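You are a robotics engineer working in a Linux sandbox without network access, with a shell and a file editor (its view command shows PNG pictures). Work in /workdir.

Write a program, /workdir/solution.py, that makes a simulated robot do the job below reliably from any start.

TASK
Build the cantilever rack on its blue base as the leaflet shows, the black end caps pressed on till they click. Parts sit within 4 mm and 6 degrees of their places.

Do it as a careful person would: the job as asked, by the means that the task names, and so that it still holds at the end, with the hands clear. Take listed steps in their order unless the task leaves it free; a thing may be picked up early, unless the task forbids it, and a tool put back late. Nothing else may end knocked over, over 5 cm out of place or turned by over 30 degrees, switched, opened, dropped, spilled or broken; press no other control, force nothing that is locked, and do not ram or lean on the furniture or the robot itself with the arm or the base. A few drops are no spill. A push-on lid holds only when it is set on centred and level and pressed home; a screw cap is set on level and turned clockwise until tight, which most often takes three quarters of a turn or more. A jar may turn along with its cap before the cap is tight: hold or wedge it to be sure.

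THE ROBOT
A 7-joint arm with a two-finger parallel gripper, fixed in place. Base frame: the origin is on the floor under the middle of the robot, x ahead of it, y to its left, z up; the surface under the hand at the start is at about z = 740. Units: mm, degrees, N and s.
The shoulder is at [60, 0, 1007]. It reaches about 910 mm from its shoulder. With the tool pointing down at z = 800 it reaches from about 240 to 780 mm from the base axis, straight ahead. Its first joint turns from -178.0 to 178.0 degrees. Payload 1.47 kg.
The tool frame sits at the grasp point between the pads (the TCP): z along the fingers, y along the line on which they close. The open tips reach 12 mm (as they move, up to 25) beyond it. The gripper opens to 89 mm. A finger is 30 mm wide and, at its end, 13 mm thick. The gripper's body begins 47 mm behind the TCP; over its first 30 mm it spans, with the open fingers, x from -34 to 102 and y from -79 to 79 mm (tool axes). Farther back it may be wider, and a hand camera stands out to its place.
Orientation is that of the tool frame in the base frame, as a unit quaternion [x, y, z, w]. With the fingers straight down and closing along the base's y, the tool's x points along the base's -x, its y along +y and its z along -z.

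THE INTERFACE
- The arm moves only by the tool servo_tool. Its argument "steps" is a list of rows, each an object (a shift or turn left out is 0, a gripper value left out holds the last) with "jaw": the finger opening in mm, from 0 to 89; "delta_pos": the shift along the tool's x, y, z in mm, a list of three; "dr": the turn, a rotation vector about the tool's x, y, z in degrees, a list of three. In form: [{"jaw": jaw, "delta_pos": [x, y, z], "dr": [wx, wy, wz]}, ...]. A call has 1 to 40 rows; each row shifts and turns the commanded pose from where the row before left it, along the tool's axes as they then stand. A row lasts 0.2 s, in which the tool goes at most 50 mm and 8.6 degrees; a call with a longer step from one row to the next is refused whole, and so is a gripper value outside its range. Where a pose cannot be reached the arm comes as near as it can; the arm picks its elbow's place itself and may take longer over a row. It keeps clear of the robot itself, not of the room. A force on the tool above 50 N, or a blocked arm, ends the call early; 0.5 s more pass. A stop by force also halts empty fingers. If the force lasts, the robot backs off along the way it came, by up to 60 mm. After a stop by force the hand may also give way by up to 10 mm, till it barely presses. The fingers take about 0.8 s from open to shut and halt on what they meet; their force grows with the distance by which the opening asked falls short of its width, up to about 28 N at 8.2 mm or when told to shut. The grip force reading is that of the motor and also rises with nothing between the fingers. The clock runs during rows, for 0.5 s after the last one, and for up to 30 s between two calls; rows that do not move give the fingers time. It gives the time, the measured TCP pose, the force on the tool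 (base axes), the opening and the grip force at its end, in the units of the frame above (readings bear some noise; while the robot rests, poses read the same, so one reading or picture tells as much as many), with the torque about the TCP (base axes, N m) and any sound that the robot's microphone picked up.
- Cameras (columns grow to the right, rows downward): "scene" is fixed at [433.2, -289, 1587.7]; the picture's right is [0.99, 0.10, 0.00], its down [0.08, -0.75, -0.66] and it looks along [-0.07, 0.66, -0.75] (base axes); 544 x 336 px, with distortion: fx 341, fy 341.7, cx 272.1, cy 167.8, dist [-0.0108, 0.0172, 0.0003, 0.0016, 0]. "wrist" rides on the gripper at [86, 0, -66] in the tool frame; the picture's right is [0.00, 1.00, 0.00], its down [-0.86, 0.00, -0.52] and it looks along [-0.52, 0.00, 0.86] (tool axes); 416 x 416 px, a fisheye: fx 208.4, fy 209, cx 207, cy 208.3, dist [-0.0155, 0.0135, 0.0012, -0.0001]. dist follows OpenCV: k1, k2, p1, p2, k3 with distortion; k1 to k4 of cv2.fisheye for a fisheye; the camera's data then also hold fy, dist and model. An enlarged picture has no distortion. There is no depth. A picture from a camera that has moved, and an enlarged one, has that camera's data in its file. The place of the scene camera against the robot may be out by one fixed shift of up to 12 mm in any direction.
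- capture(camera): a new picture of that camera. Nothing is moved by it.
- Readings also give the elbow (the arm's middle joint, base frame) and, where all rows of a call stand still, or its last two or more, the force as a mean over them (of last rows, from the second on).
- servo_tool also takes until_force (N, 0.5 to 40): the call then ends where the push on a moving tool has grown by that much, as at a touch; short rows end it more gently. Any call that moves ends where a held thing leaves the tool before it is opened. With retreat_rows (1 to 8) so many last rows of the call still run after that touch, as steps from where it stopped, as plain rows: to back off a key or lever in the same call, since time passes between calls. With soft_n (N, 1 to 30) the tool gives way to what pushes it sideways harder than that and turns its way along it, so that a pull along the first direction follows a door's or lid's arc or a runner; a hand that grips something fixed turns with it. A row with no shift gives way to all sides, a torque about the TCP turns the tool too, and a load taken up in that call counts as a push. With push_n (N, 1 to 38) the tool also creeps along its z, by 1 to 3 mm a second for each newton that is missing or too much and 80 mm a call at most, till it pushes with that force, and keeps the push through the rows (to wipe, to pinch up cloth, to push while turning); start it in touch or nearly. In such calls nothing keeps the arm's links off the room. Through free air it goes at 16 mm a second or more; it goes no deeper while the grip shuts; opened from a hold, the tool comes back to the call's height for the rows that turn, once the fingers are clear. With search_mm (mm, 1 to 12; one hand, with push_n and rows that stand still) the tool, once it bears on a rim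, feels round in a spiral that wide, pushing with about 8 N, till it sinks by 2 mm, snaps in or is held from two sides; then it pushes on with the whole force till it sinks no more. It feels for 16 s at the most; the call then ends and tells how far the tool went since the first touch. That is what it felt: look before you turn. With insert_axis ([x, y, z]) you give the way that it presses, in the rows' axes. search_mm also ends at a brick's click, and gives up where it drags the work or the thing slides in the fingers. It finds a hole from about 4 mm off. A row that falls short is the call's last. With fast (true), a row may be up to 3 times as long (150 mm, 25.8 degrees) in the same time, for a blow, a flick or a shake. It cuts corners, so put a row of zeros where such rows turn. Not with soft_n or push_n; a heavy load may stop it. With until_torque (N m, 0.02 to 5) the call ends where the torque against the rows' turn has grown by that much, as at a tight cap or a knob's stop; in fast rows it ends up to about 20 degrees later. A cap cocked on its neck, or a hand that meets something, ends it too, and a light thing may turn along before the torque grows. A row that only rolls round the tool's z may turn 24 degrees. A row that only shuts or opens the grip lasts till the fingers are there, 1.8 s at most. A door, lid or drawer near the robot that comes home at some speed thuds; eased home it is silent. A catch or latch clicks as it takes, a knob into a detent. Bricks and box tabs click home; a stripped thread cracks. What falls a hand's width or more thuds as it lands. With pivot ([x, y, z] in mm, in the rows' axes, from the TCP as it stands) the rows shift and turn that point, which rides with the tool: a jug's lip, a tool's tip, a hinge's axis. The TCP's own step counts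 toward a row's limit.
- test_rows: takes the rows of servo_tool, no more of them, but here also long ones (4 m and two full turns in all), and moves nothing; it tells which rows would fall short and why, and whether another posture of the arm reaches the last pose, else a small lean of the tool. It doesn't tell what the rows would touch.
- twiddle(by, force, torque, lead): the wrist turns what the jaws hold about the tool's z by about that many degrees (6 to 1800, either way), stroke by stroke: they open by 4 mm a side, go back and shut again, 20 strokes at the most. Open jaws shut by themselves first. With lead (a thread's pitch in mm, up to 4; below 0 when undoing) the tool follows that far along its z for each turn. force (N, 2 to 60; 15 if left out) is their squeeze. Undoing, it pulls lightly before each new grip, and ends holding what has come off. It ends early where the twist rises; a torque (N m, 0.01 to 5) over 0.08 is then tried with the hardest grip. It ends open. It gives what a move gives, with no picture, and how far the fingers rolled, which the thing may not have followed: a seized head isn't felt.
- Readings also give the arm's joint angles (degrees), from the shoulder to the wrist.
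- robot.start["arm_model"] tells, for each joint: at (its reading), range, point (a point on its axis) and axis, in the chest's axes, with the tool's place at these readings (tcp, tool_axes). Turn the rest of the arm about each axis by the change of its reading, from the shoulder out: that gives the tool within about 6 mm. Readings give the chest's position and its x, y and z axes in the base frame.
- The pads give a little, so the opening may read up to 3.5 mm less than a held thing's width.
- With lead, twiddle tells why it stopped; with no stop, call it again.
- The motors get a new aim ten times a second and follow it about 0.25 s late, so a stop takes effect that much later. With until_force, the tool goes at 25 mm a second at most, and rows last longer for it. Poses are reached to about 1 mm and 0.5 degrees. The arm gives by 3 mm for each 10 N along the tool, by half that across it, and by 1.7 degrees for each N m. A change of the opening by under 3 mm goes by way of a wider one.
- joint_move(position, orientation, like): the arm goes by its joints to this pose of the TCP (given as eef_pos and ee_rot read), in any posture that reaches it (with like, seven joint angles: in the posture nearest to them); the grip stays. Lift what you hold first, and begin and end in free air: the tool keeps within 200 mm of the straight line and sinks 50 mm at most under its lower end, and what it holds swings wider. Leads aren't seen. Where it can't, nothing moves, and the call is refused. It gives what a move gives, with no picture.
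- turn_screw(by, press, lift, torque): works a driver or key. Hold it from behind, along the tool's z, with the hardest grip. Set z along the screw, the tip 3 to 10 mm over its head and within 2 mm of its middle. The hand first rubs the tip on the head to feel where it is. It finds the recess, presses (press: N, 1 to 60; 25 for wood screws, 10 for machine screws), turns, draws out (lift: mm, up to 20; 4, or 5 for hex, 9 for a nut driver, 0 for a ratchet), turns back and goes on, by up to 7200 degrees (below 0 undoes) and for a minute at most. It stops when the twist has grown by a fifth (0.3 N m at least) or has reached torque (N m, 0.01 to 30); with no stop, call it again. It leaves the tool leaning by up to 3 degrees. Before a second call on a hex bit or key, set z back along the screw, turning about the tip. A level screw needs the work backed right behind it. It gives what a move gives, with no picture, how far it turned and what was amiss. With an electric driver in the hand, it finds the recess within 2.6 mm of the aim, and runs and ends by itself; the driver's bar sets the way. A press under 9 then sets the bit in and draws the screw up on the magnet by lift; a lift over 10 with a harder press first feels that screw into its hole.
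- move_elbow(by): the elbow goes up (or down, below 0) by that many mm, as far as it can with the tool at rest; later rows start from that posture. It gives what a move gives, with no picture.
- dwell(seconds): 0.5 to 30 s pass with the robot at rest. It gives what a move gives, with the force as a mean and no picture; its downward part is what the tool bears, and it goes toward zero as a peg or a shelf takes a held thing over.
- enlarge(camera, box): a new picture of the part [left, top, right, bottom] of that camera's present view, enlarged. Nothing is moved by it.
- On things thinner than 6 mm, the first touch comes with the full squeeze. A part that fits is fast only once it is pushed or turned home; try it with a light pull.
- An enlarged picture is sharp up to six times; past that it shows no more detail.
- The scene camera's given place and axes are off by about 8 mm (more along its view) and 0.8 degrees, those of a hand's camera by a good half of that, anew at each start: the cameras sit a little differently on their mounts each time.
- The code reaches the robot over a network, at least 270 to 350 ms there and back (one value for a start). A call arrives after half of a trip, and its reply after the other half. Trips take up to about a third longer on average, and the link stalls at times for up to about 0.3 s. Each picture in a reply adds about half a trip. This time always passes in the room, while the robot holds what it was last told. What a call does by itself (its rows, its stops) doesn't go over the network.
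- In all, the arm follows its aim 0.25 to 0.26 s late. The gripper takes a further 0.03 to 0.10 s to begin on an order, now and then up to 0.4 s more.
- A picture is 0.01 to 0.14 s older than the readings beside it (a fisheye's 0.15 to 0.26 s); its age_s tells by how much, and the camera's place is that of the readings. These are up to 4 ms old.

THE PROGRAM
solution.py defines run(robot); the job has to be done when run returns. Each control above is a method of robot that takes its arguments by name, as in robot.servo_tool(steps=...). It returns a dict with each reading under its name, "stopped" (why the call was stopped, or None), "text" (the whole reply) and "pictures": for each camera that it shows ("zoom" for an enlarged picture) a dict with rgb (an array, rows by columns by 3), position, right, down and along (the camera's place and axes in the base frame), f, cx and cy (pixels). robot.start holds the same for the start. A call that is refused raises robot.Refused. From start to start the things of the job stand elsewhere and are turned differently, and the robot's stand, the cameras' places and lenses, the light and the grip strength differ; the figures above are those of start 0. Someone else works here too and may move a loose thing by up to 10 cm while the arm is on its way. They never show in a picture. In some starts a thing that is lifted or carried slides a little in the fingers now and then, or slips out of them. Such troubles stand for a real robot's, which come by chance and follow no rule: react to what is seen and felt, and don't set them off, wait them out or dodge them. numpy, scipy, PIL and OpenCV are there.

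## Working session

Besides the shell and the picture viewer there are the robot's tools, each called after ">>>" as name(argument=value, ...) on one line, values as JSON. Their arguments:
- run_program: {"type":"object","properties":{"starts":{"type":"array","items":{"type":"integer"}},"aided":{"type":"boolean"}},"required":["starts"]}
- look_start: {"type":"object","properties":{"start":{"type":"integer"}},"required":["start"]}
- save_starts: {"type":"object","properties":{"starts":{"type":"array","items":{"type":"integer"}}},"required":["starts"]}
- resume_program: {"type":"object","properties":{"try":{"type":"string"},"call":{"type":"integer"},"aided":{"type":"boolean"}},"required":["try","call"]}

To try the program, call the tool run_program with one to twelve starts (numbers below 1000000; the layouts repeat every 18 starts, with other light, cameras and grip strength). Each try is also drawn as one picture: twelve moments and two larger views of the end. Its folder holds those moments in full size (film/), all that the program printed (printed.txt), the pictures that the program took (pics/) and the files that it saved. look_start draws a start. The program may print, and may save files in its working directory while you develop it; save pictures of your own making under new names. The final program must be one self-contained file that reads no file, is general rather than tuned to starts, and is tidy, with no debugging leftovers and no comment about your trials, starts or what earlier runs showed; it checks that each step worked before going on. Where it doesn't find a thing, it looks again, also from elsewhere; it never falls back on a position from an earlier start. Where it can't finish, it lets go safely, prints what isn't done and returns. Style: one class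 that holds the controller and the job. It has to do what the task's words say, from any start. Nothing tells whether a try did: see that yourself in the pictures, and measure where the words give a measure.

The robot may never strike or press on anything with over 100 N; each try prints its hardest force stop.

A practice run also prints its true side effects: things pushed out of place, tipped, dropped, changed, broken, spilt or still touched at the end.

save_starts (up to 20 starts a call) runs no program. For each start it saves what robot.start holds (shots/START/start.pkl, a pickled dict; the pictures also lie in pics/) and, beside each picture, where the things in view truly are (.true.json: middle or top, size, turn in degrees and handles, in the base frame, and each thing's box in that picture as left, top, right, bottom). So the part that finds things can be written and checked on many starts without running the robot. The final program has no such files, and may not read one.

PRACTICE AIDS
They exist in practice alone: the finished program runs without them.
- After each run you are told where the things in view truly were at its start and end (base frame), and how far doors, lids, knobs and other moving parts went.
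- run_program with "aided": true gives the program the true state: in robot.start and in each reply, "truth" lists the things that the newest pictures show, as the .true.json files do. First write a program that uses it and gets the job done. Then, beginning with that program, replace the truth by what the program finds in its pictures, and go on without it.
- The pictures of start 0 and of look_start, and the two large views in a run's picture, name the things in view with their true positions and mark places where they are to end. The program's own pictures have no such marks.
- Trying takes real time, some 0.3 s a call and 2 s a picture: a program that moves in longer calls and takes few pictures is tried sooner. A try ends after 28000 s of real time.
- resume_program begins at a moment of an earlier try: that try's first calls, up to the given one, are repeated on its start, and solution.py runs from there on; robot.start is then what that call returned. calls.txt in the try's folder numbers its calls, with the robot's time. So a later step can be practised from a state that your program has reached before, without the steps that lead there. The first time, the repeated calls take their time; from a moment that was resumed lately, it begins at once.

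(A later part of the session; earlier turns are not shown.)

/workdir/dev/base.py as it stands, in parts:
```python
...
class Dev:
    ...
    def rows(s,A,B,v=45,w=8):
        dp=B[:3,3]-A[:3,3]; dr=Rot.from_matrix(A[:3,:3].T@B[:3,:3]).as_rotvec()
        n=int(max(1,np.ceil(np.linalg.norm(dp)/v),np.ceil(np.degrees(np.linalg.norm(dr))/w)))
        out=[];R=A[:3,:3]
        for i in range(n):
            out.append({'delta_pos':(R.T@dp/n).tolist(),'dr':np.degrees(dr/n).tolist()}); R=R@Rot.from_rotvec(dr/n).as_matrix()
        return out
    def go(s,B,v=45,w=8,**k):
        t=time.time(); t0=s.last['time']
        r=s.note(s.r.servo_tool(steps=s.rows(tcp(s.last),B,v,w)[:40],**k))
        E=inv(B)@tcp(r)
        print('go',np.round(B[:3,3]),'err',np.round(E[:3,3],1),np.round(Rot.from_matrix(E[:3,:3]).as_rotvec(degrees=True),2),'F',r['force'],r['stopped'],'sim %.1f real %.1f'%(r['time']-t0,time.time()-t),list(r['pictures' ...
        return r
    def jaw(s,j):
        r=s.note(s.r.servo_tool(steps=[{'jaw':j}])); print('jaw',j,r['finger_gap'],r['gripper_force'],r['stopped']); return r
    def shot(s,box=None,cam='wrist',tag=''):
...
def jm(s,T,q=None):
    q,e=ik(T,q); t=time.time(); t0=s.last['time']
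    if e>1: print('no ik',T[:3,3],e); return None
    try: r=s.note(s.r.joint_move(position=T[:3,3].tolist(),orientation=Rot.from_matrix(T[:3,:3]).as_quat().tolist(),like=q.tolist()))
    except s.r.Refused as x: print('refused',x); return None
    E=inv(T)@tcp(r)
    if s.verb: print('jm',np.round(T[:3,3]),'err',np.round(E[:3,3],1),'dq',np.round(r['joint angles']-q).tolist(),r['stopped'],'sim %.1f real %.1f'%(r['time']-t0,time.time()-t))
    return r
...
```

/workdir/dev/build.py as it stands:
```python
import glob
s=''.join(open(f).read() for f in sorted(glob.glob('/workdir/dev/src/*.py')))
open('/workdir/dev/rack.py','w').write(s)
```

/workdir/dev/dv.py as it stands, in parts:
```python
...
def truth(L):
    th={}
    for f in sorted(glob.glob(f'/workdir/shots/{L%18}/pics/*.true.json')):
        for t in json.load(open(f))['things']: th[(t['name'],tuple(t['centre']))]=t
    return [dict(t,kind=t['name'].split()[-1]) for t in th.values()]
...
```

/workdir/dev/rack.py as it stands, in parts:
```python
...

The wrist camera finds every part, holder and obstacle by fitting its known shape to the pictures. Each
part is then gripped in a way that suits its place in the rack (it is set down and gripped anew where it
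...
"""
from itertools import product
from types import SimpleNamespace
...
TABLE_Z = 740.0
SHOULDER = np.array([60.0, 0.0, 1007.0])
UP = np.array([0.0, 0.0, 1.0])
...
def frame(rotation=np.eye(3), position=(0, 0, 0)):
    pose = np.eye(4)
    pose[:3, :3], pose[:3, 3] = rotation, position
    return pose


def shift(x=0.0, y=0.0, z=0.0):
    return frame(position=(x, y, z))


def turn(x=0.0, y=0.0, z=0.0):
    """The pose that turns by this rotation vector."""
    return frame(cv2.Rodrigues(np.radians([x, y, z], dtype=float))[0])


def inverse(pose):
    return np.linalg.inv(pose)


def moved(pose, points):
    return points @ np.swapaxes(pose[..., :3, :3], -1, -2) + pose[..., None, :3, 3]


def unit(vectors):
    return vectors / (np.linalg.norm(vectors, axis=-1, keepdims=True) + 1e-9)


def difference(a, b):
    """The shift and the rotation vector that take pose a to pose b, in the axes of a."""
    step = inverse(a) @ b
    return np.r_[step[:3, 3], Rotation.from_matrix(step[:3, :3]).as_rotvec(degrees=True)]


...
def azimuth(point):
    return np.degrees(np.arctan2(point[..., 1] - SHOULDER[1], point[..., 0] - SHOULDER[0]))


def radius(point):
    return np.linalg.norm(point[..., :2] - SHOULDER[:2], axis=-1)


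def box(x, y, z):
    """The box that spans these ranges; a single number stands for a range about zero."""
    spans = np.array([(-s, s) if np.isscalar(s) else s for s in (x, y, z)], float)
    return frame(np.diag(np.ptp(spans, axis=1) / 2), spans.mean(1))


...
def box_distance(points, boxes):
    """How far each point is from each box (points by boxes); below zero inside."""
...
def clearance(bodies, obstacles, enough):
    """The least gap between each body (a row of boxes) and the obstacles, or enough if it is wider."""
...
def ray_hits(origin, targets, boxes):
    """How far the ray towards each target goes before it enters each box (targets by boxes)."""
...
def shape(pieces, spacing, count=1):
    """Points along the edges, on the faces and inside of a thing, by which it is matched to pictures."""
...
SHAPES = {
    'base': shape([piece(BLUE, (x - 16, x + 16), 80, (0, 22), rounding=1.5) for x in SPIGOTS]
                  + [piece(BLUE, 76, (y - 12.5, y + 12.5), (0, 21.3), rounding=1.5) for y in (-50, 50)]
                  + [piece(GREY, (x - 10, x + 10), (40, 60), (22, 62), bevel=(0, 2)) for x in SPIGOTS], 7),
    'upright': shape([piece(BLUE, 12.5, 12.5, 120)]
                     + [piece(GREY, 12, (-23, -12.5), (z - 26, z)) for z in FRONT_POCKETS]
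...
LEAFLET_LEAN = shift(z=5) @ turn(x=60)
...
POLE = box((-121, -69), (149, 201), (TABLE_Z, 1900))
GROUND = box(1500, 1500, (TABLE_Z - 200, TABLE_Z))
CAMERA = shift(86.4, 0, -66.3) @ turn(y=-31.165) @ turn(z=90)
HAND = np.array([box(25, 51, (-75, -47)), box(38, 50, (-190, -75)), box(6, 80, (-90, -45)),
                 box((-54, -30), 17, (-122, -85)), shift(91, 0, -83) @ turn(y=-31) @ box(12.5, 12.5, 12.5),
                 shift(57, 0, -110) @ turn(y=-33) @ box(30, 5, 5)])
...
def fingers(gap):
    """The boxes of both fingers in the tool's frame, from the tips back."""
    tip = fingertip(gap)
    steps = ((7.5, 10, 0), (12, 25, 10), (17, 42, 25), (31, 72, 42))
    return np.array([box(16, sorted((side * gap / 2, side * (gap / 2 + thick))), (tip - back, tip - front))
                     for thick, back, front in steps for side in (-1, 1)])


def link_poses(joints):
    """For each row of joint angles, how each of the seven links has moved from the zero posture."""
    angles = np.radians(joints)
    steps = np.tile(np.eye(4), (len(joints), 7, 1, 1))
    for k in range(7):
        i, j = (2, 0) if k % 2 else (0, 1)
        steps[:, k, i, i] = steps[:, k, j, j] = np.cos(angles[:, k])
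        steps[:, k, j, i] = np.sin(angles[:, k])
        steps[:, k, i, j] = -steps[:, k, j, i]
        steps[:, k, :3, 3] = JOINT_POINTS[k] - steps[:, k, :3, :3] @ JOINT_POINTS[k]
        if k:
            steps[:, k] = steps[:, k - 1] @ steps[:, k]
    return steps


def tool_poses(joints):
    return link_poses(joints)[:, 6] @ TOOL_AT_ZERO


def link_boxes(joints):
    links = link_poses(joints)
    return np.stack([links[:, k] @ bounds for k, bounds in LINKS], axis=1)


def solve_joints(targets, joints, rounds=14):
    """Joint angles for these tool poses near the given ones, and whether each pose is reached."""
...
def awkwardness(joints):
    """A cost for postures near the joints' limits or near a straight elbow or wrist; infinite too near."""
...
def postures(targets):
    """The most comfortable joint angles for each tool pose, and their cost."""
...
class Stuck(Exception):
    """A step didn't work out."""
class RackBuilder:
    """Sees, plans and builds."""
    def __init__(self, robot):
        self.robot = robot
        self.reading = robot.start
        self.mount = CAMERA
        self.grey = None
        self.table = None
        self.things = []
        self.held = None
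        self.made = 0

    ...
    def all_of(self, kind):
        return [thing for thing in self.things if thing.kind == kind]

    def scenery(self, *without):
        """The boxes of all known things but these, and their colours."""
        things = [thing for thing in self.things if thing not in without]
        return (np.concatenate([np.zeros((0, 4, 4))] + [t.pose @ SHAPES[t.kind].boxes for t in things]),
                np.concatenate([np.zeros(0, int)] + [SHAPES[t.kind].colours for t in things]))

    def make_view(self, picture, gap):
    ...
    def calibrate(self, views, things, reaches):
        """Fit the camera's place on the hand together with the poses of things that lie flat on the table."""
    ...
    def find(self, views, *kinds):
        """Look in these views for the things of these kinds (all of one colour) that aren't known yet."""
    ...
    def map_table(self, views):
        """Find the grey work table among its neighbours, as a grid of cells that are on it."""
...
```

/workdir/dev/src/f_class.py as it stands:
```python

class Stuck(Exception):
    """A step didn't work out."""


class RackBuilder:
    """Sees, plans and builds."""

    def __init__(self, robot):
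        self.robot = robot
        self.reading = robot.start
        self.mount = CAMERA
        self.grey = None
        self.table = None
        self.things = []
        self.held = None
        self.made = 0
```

View /tmp/a.png

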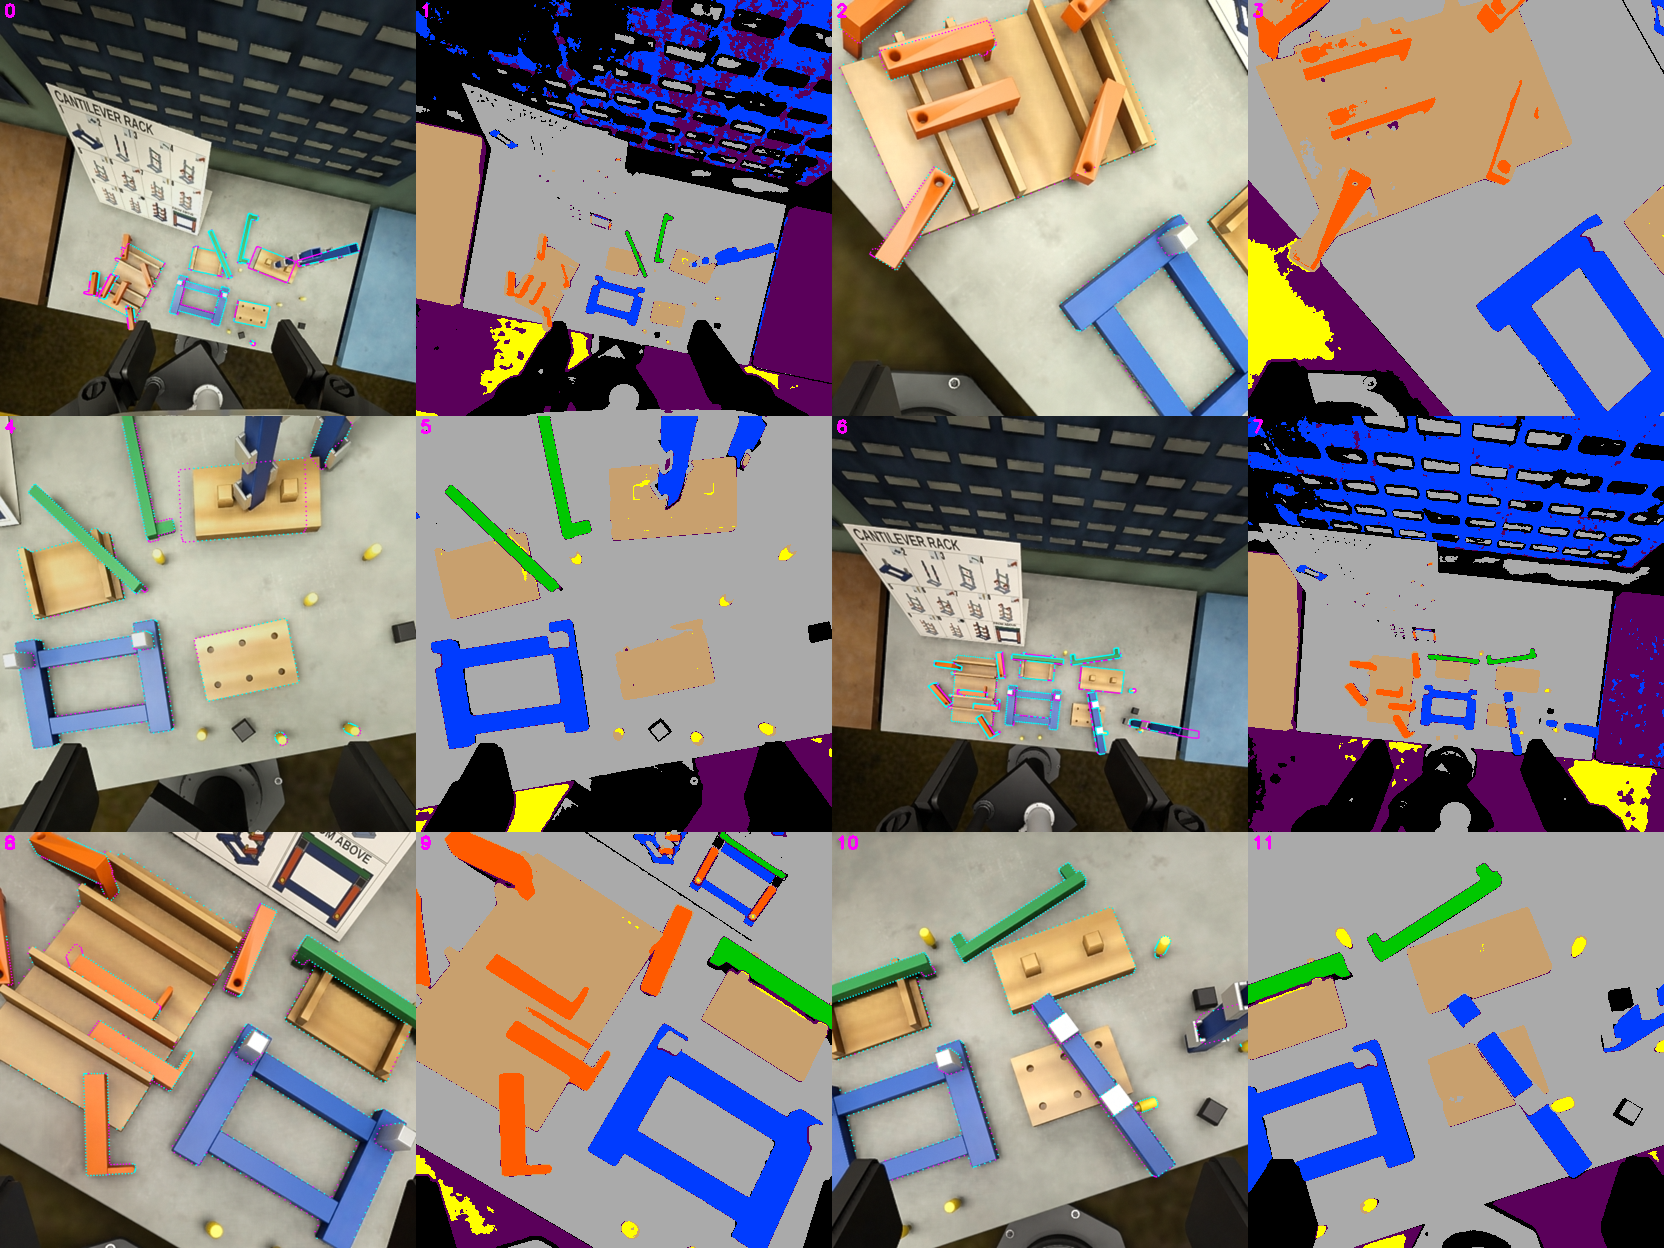

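```bash
cd /workdir; cat > dev/src/h_move.py <<'E'
    # ------------------------------------------------------------ moving

    def call(self, control, **arguments):
        reply = getattr(self.robot, control)(**arguments)
        if 'eef_pos' in reply:
            self.reading = reply
            self.tool = frame(Rotation.from_quat(reply['ee_rot']).as_matrix(), reply['eef_pos'] - self.bias)
            self.carry_along()
        return reply

    def carry_along(self):
        if self.held:
            self.held.pose = self.tool @ self.grip

    @property
    def joints(self):
        return np.array(self.reading['joint angles'], float)

    def obstacles(self, *without):
        """The boxes of all that stands on the table and around it, but these things and what is held."""
        boxes = [self.scenery(self.held, *without)[0], [POLE, COLUMN], self.unexplored]
        return np.concatenate(boxes + [leaflet.pose @ LEAFLET_BACK for leaflet in self.all_of('leaflet')])

    def free_space(self, joints, enough):
        """How near the arm, the hand and what it holds come to anything in each posture."""
        body = np.concatenate([HAND, fingers(self.reading['finger_gap'])]
                              + ([self.grip @ SHAPES[self.held.kind].boxes] if self.held else []))
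        obstacles = np.concatenate([self.obstacles(), [GROUND]])
        return np.minimum(clearance(tool_poses(joints)[:, None] @ body, obstacles, enough),
                          self.arm_space(joints, enough))

    def arm_space(self, joints, enough, *without):
        obstacles = np.concatenate([self.obstacles(*without), [GROUND]])
        return clearance(link_boxes(joints), obstacles[(obstacles != COLUMN).any((1, 2))], enough)

    def is_free(self, start, end):
        """Whether the way between two postures, straight in the joints, keeps well clear of everything."""
        share = np.linspace(0, 1, int(np.abs(end - start).max() / 2.5) + 3)
        joints = start + share[:, None] * (end - start)
        space = self.free_space(joints, 30)
        places = tool_poses(joints)[:, :3, 3]
        need = np.minimum(space[0] - 1 + 0.1 * np.linalg.norm(places - places[0], axis=1),
                          space[-1] - 1 + 0.1 * np.linalg.norm(places - places[-1], axis=1))
        return (space >= np.minimum(need, 25)).all()

    def routes(self, goal):
        """Free ways from here to the posture goal, as lists of postures; the low and direct ones first."""
        ends = np.array([self.joints, goal])
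        if self.is_free(*ends):
            yield [goal]
        poses = tool_poses(ends)
        for height, inward in ((900, 0), (980, 0), (1060, 0), (1060, 0.15), (1130, 0.15), (1220, 0.25), (1300, 0.3)):
            high = poses.copy()
            high[:, :2, 3] -= inward * (poses[:, :2, 3] - SHOULDER[:2]) * (radius(poses[:, :3, 3]) > 480)[:, None]
            high[:, 2, 3] = np.maximum(poses[:, 2, 3], height)
            over, reached = solve_joints(high, ends)
            if not reached.all() or np.isinf(awkwardness(over)).any() or np.abs(over - ends).max() > 100:
                continue
            usable = [self.is_free(ends[0], over[0]), self.is_free(over[1], goal)]
            if usable[0] and self.is_free(over[0], goal):
                yield [over[0], goal]
            if usable[1] and self.is_free(ends[0], over[1]):
                yield [over[1], goal]
            if all(usable) and self.is_free(*over):
                yield [*over, goal]
        random = np.random.default_rng(0)
        for _ in range(60):
            via = ends.copy()
            via[:, 1:4:2] = random.uniform((-30, 60), (15, 120))
            via += random.uniform(0, 0.5) * (via[::-1] - via) * random.integers(0, 2, 7)
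            if (self.free_space(via, 30) >= 30).all() and all(map(self.is_free, [ends[0], *via], [*via, goal])):
                yield [*via, goal]

    def swing_to(self, goal):
        """Move the joints straight to this posture, in legs that keep near the straight line."""
        start = self.joints
        places = tool_poses(start + np.linspace(0, 1, 9)[:, None] * (goal - start))[:, :3, 3]
        bulge = np.linalg.norm(places - np.linspace(places[0], places[-1], 9), axis=1).max()
        sag = places[[0, -1], 2].min() - places[:, 2].min()
        legs = int(np.sqrt(max(bulge / 110, sag / 25))) + 1
        for joints in start + (np.arange(legs)[:, None] + 1) / legs * (goal - start):
            if np.abs(joints - self.joints).max() < 0.3:
                continue
            pose = tool_poses(joints[None])[0]
            reply = self.call('joint_move', position=pose[:3, 3].tolist(), like=joints.tolist(),
                              orientation=Rotation.from_matrix(pose[:3, :3]).as_quat().tolist())
            self.check(reply)

    def check(self, reply):
        if reply['stopped']:
            raise Stuck(f"the move was stopped ({reply['stopped']})")

    def travel(self, goal):
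        """Go to this posture by a free way."""
        for attempt in range(4):
            route = next(islice(self.routes(goal), attempt, None), None)
            if route is None:
                break
            try:
                for joints in route:
                    self.swing_to(joints)
                return
            except self.robot.Refused:
                continue
        raise Stuck('there is no free way')

    def glide(self, *poses, pace=40.0, rest=1, **options):
        """Move the tool through these poses on straight lines, at pace mm a row, then let it come to rest."""
        rows, last = [], self.tool
        for pose in poses:
            step = difference(last, pose)
            count = int(max(np.linalg.norm(step[:3]) / pace, np.linalg.norm(step[3:]) / 7)) + 1
            for k in range(count):
                along = turn(*-step[3:] * k / count)[:3, :3] @ step[:3] / count
                rows.append({'delta_pos': along.tolist(), 'dr': (step[3:] / count).tolist()})
            last = pose
        rows += [{}] * rest
        for first in range(0, len(rows), 40):
            reply = self.call('servo_tool', steps=rows[first:first + 40], **options)
            if reply['stopped']:
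                break
        return reply

    def set_jaw(self, gap):
        return self.call('servo_tool', steps=[{'jaw': float(gap)}])

    # ------------------------------------------------------------ looking

    def photograph(self, points, least=26):
        """An enlarged picture of these points from where the hand is."""
        lens = self.robot.start['pictures']['wrist']
        local = moved(inverse(self.tool @ self.mount), points)
        angle = np.arctan2(np.hypot(*local[:, :2].T), local[:, 2])
        pixels = unit(local[:, :2]) * angle[:, None] * lens['f'] + (lens['cx'], lens['cy'])
        half = np.clip(np.ptp(pixels, axis=0).max() / 2, least, 0.68 * lens['f'])
        middle = np.clip((pixels.min(0) + pixels.max(0)) / 2, half, np.array(lens['rgb'].shape[1::-1]) - half)
        reply = self.call('enlarge', camera='wrist', box=np.r_[middle - half, middle + half].astype(int).tolist())
        view = self.make_view(reply['pictures']['zoom'], self.reading['finger_gap'])
        self.tool = view.tool
        self.carry_along()
        return view

    def look(self, centre, reach, earlier=(), distances=(330, 400, 470), leans=(8, 20, 32), rolls=(0,)):
        """Picture a disc from a free place, and from another side than the earlier views do."""
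        poses, slants = [], []
        for distance, lean, heading, roll in product(distances, leans, range(0, 360, 30), rolls):
            back = (turn(z=heading) @ turn(y=lean))[:3, 2]
            place = centre + distance * back
            outward = turn(z=azimuth(place) + roll)[:3, 0]
            side = unit(np.cross(outward, back))
            axes = np.array([np.cross(back, side), side, -back]).T
            poses.append(frame(axes, place) @ turn(y=20) @ shift(*-CAMERA[:3, 3]))
            slants.append(np.r_[back, distance])
        slants = np.array(slants)
        joints, cost = postures(np.array(poses))
        cost += slants[:, 3] / 150 + np.abs(joints - self.joints).max(1) / 90
        cost += 0 if len(earlier) else 12 * (1 - slants[:, 2])
        for view in earlier:
            parallax = np.degrees(np.arccos(slants[:, :3] @ unit((view.tool @ CAMERA)[:3, 3] - centre) * 0.9999))
            cost += (np.maximum(45 - parallax, 0) / 18) ** 2
        tall = self.scenery(self.held)[0]
        tall = tall[box_distance(centre[None], tall)[0] > 25]
        if len(tall):
            hits = ray_hits(centre, centre + slants[:, :3], tall @ np.diag([1.2, 1.2, 1.2, 1]))
            cost += 5 * (hits.min(1) < slants[:, 3])
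        good = np.flatnonzero(np.isfinite(cost))
        good = good[self.free_space(joints[good], 30) >= 30]
        for k in good[np.argsort(cost[good])][:4]:
            try:
                self.travel(joints[k])
            except Stuck:
                continue
            return [self.photograph(centre + reach * np.r_[np.eye(3)[:2], -np.eye(3)[:2]] @ unit(poses[k][:3, :3].T))]
        return []

    def overview(self, heading):
        return self.look(np.r_[SHOULDER[:2], TABLE_Z] + 540 * turn(z=heading)[:3, 0], 900,
                         distances=(620, 660), leans=(6, 14, 22))

    def survey(self):
        """Picture all of the table that is within reach, each patch of it from two sides."""
        cells = self.table.cells[(self.table.inset > 10) & (radius(self.table.cells) < 870)]
        order = np.argsort(azimuth(cells) * np.sign(np.median(azimuth(cells)) - self.joints[0]))
        views = []
        for sector in np.array_split(cells[order], 5):
            near = sector[radius(sector) < np.percentile(radius(sector), 65)].mean(0)
            far = sector[radius(sector) > np.percentile(radius(sector), 35)].mean(0)
            first = self.look(near + 20 * UP, 270, distances=(430, 480))
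            views += first + self.look(far + 20 * UP, 290, first, distances=(430, 480))
        return views

    def explore(self):
        """Find the table and all that stands on it, keeping above everything until that is done."""
        self.glide(shift(z=max(1120 - self.tool[2, 3], 10)) @ self.tool)
        heading = azimuth(self.tool[:3, 3])
        views = self.overview(heading)
        self.map_table(views)
        heading = np.median(azimuth(self.table.cells[self.table.inset > 0]))
        side = np.sign(heading - self.joints[0] + 1e-6)
        views += self.overview(heading - 22 * side) + self.overview(heading + 22 * side)
        self.map_table(views)
        views += self.survey()
        self.find(views, 'base')
        if not self.all_of('base'):
            raise Stuck('the base is not in sight')
        base = self.all_of('base')[0]
        close = []
        for roll in (90, -90):
            close += self.look(base.pose[:3, 3], 150, close, rolls=(roll,))
        self.calibrate(views + close, [base], (20, 14, 10, 6, 4, 3, 2, 2))
        return views + close

E
python3 - <<'E'
import re
p='/workdir/dev/src/'
s=open(p+'a_geometry.py').read().replace('from itertools import product','from itertools import islice, product'); open(p+'a_geometry.py','w').write(s)
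s=open(p+'c_robot.py').read().replace("GROUND = ","COLUMN = box((-5, 125), 65, (TABLE_Z, 1070))\nGROUND = "); open(p+'c_robot.py','w').write(s)
s=open(p+'b_shapes.py').read().replace("PARTS = ","LEAFLET_BACK = inverse(LEAFLET_LEAN) @ np.array([box(210, (30 * k + 10, 190), (0, 52 * k + 10)) for k in range(1, 5)])\nPARTS = "); open(p+'b_shapes.py','w').write(s)
s=open(p+'f_class.py').read().replace("        self.held = None\n","""        self.unexplored = np.array([box(1200, 1200, (TABLE_Z, 1005))])
        self.bias = np.zeros(3)
        self.tool = frame(Rotation.from_quat(self.reading['ee_rot']).as_matrix(), self.reading['eef_pos'])
        self.held = None
        self.grip = None
"""); open(p+'f_class.py','w').write(s)
E
cat > dev/spy.py <<'E'
"""Recording proxy for development runs."""
import pickle,time,traceback,numpy as np
class Spy:
    def __init__(s,robot):
        s._r=robot; s.Refused=robot.Refused; s.start=dict(robot.start); s.start.pop('truth',None); s.log=[]; s.pics=[]; s.gap=robot.start.get('finger_gap',88); s.truth=robot.start.get('truth'); s.t0=time.time(); s.c0=time.process_time()
    def __getattr__(s,name):
        def f(**k):
            try: r=getattr(s._r,name)(**k)
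            except s.Refused as e:
                s.log.append(dict(call=name,args=k,refused=str(e))); print('REFUSED',len(s.log),name,str(e)[:80],np.round(k.get('like',0))); raise
            r=dict(r); t=r.pop('truth',None); s.truth=t or s.truth; s.gap=r.get('finger_gap',s.gap)
            s.log.append(dict({a:b for a,b in r.items() if a!='pictures'},call=name,args=k,truth=t))
            if name=='enlarge': s.pics.append(dict(r['pictures']['zoom'],gap=s.gap,call=len(s.log),truth=t))
            return r
        return f
    def save(s): pickle.dump((s.pics,s.log),open('data.pkl','wb'))
E
cat > solution.py <<'E'
import sys,os; sys.path.insert(0,'/workdir/dev')
from rack import *
from spy import *
def run(robot):
    s=Spy(robot); b=RackBuilder(s)
    try:
        V=b.explore()
        from dv import truth
        th=truth(int(os.getcwd().split('start')[-1]))
        for k in('arm','pin'):
            c=np.array([t['centre'] for t in th if t['kind']==k]).mean(0); v=[]
            for i in range(2): v+=b.look(c,140,v)
    except Exception: traceback.print_exc(file=sys.stdout)
    s.save(); print(len(s.pics),'real %d cpu %d'%(time.time()-s.t0,time.process_time()-s.c0))
E
python3 dev/build.py
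```

```text
(no output)
```

>>> run_program(starts=[45,47])

```text
start 45: the program ran to its end; ended at 61 s after 40 calls; force stops 0; side effects: none; picture: runs/010_start45/film.png
truly, at the start (base frame, mm): blue rack base middle [312.0, 279.0, 771.0], turned 44.0 degrees; blue upright middle [420.0, 190.0, 860.0], turned 157.0 degrees; blue upright middle [752.0, 353.0, 763.0], turned 137.0 degrees; orange arm middle [112.0, 417.0, 755.0], turned 136.0 degrees; yellow stop pin middle [584.0, 57.0, 759.0], turned 31.0 degrees; orange arm middle [231.0, 487.0, 755.0], turned -132.0 degrees; yellow stop pin middle [510.0, -29.0, 759.0], turned 83.0 degrees; orange arm middle [199.0, 354.0, 750.0], turned 111.0 degrees; yellow stop pin middle [648.0, 24.0, 759.0], turned -143.0 degrees; orange arm middle [223.0, 706.0, 750.0], turned 22.0 degrees; yellow stop pin middle [534.0, 271.0, 759.0], turned 150.0 degrees; orange arm middle [172.0, 603.0, 759.0], turned 131.0 degrees; orange arm middle [292.0, 551.0, 759.0], turned 148.0 degrees; yellow stop pin middle [328.0, 445.0, 759.0], turned -126.0 degrees; green back tie middle [431.0, 403.0, 762.0], turned -45.0 degrees; green back tie middle [468.0, 449.0, 762.0], turned -59.0 degrees
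truly, at the end (base frame, mm): blue rack base middle [312.0, 279.0, 771.0], turned 44.0 degrees; blue upright middle [420.0, 190.0, 860.0], turned 157.0 degrees; blue upright middle [752.0, 353.0, 763.0], turned 137.0 degrees; orange arm middle [112.0, 417.0, 755.0], turned 136.0 degrees; yellow stop pin middle [584.0, 57.0, 759.0], turned 31.0 degrees; orange arm middle [231.0, 487.0, 755.0], turned -132.0 degrees; yellow stop pin middle [510.0, -29.0, 759.0], turned 83.0 degrees; orange arm middle [199.0, 354.0, 750.0], turned 111.0 degrees; yellow stop pin middle [648.0, 24.0, 759.0], turned -143.0 degrees; orange arm middle [223.0, 706.0, 750.0], turned 22.0 degrees; yellow stop pin middle [534.0, 271.0, 759.0], turned 150.0 degrees; orange arm middle [172.0, 603.0, 759.0], turned 131.0 degrees; yellow stop pin middle [681.0, 54.0, 759.0], turned 10.0 degrees; orange arm middle [292.0, 551.0, 759.0], turned 148.0 degrees; yellow stop pin middle [328.0, 445.0, 759.0], turned -126.0 degrees; green back tie middle [431.0, 403.0, 762.0], turned -45.0 degrees
19 real 67 cpu 3

start 47: the program ran to its end; ended at 71 s after 42 calls; force stops 0; side effects: none; picture: runs/010_start47/film.png
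truly, at the start (base frame, mm): blue rack base middle [350.0, -270.0, 771.0], turned -90.0 degrees; blue upright middle [447.0, -416.0, 860.0], turned -9.0 degrees; blue upright middle [661.0, -377.0, 764.0], turned 179.0 degrees; orange arm middle [498.0, -138.0, 760.0], turned -72.0 degrees; yellow stop pin middle [236.0, -619.0, 759.0], turned -164.0 degrees; orange arm middle [217.0, -136.0, 750.0], turned -8.0 degrees; yellow stop pin middle [475.0, -658.0, 759.0], turned -12.0 degrees; orange arm middle [281.0, -87.0, 759.0], turned 71.0 degrees; yellow stop pin middle [239.0, -653.0, 759.0], turned -21.0 degrees; orange arm middle [470.0, 51.0, 770.0], turned 51.0 degrees; yellow stop pin middle [495.0, -418.0, 759.0], turned -163.0 degrees; orange arm middle [356.0, 96.0, 750.0], turned -87.0 degrees; yellow stop pin middle [239.0, -358.0, 759.0], turned 144.0 degrees; orange arm middle [516.0, -90.0, 771.0], turned -99.0 degrees; yellow stop pin middle [412.0, -573.0, 759.0], turned -170.0 degrees; green back tie middle [478.0, -269.0, 762.0], turned -95.0 degrees
truly, at the end (base frame, mm): blue rack base middle [350.0, -270.0, 771.0], turned -90.0 degrees; blue upright middle [447.0, -416.0, 860.0], turned -9.0 degrees; blue upright middle [661.0, -377.0, 764.0], turned 179.0 degrees; orange arm middle [498.0, -138.0, 760.0], turned -72.0 degrees; yellow stop pin middle [236.0, -619.0, 759.0], turned -164.0 degrees; orange arm middle [217.0, -136.0, 750.0], turned -8.0 degrees; yellow stop pin middle [475.0, -658.0, 759.0], turned -12.0 degrees; orange arm middle [281.0, -87.0, 759.0], turned 71.0 degrees; yellow stop pin middle [239.0, -653.0, 759.0], turned -21.0 degrees; orange arm middle [470.0, 51.0, 770.0], turned 51.0 degrees; yellow stop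 pin middle [495.0, -418.0, 759.0], turned -163.0 degrees; orange arm middle [356.0, 96.0, 750.0], turned -87.0 degrees; yellow stop pin middle [239.0, -358.0, 759.0], turned 144.0 degrees; orange arm middle [516.0, -90.0, 771.0], turned -99.0 degrees; yellow stop pin middle [412.0, -573.0, 759.0], turned -170.0 degrees; green back tie middle [478.0, -269.0, 762.0], turned -95.0 degrees
19 real 74 cpu 3
```

```bash
cd /workdir; ls; ls dev dev/src runs; wc -l dev/src/*.py; cat solution.py
```

```text
dev
pics
runs
shots
solution.py
start0
dev:
__pycache__
base.py
build.py
dv.py
meas.py
mont.py
rack.py
spy.py
src
t_ik.py
t_see.py

dev/src:
a_geometry.py
b_shapes.py
c_robot.py
d_vision.py
f_class.py
g_see.py
h_move.py

runs:
002_start14
003_start14
004_start14
005_start14
006_start14
007_start18
007_start19
007_start20
007_start21
007_start22
007_start23
007_start24
007_start25
007_start26
008_start18
009_start36
009_start37
009_start38
009_start39
009_start40
009_start41
009_start42
009_start43
009_start44
010_start45
010_start47
  133 dev/src/a_geometry.py
   81 dev/src/b_shapes.py
  122 dev/src/c_robot.py
  169 dev/src/d_vision.py
   22 dev/src/f_class.py
  240 dev/src/g_see.py
  212 dev/src/h_move.py
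  979 total
import sys,os; sys.path.insert(0,'/workdir/dev')
from rack import *
from spy import *
def run(robot):
    s=Spy(robot); b=RackBuilder(s)
    try:
        V=b.explore()
        from dv import truth
        th=truth(int(os.getcwd().split('start')[-1]))
        for k in('arm','pin'):
            c=np.array([t['centre'] for t in th if t['kind']==k]).mean(0); v=[]
            for i in range(2): v+=b.look(c,140,v)
    except Exception: traceback.print_exc(file=sys.stdout)
    s.save(); print(len(s.pics),'real %d cpu %d'%(time.time()-s.t0,time.process_time()-s.c0))
```

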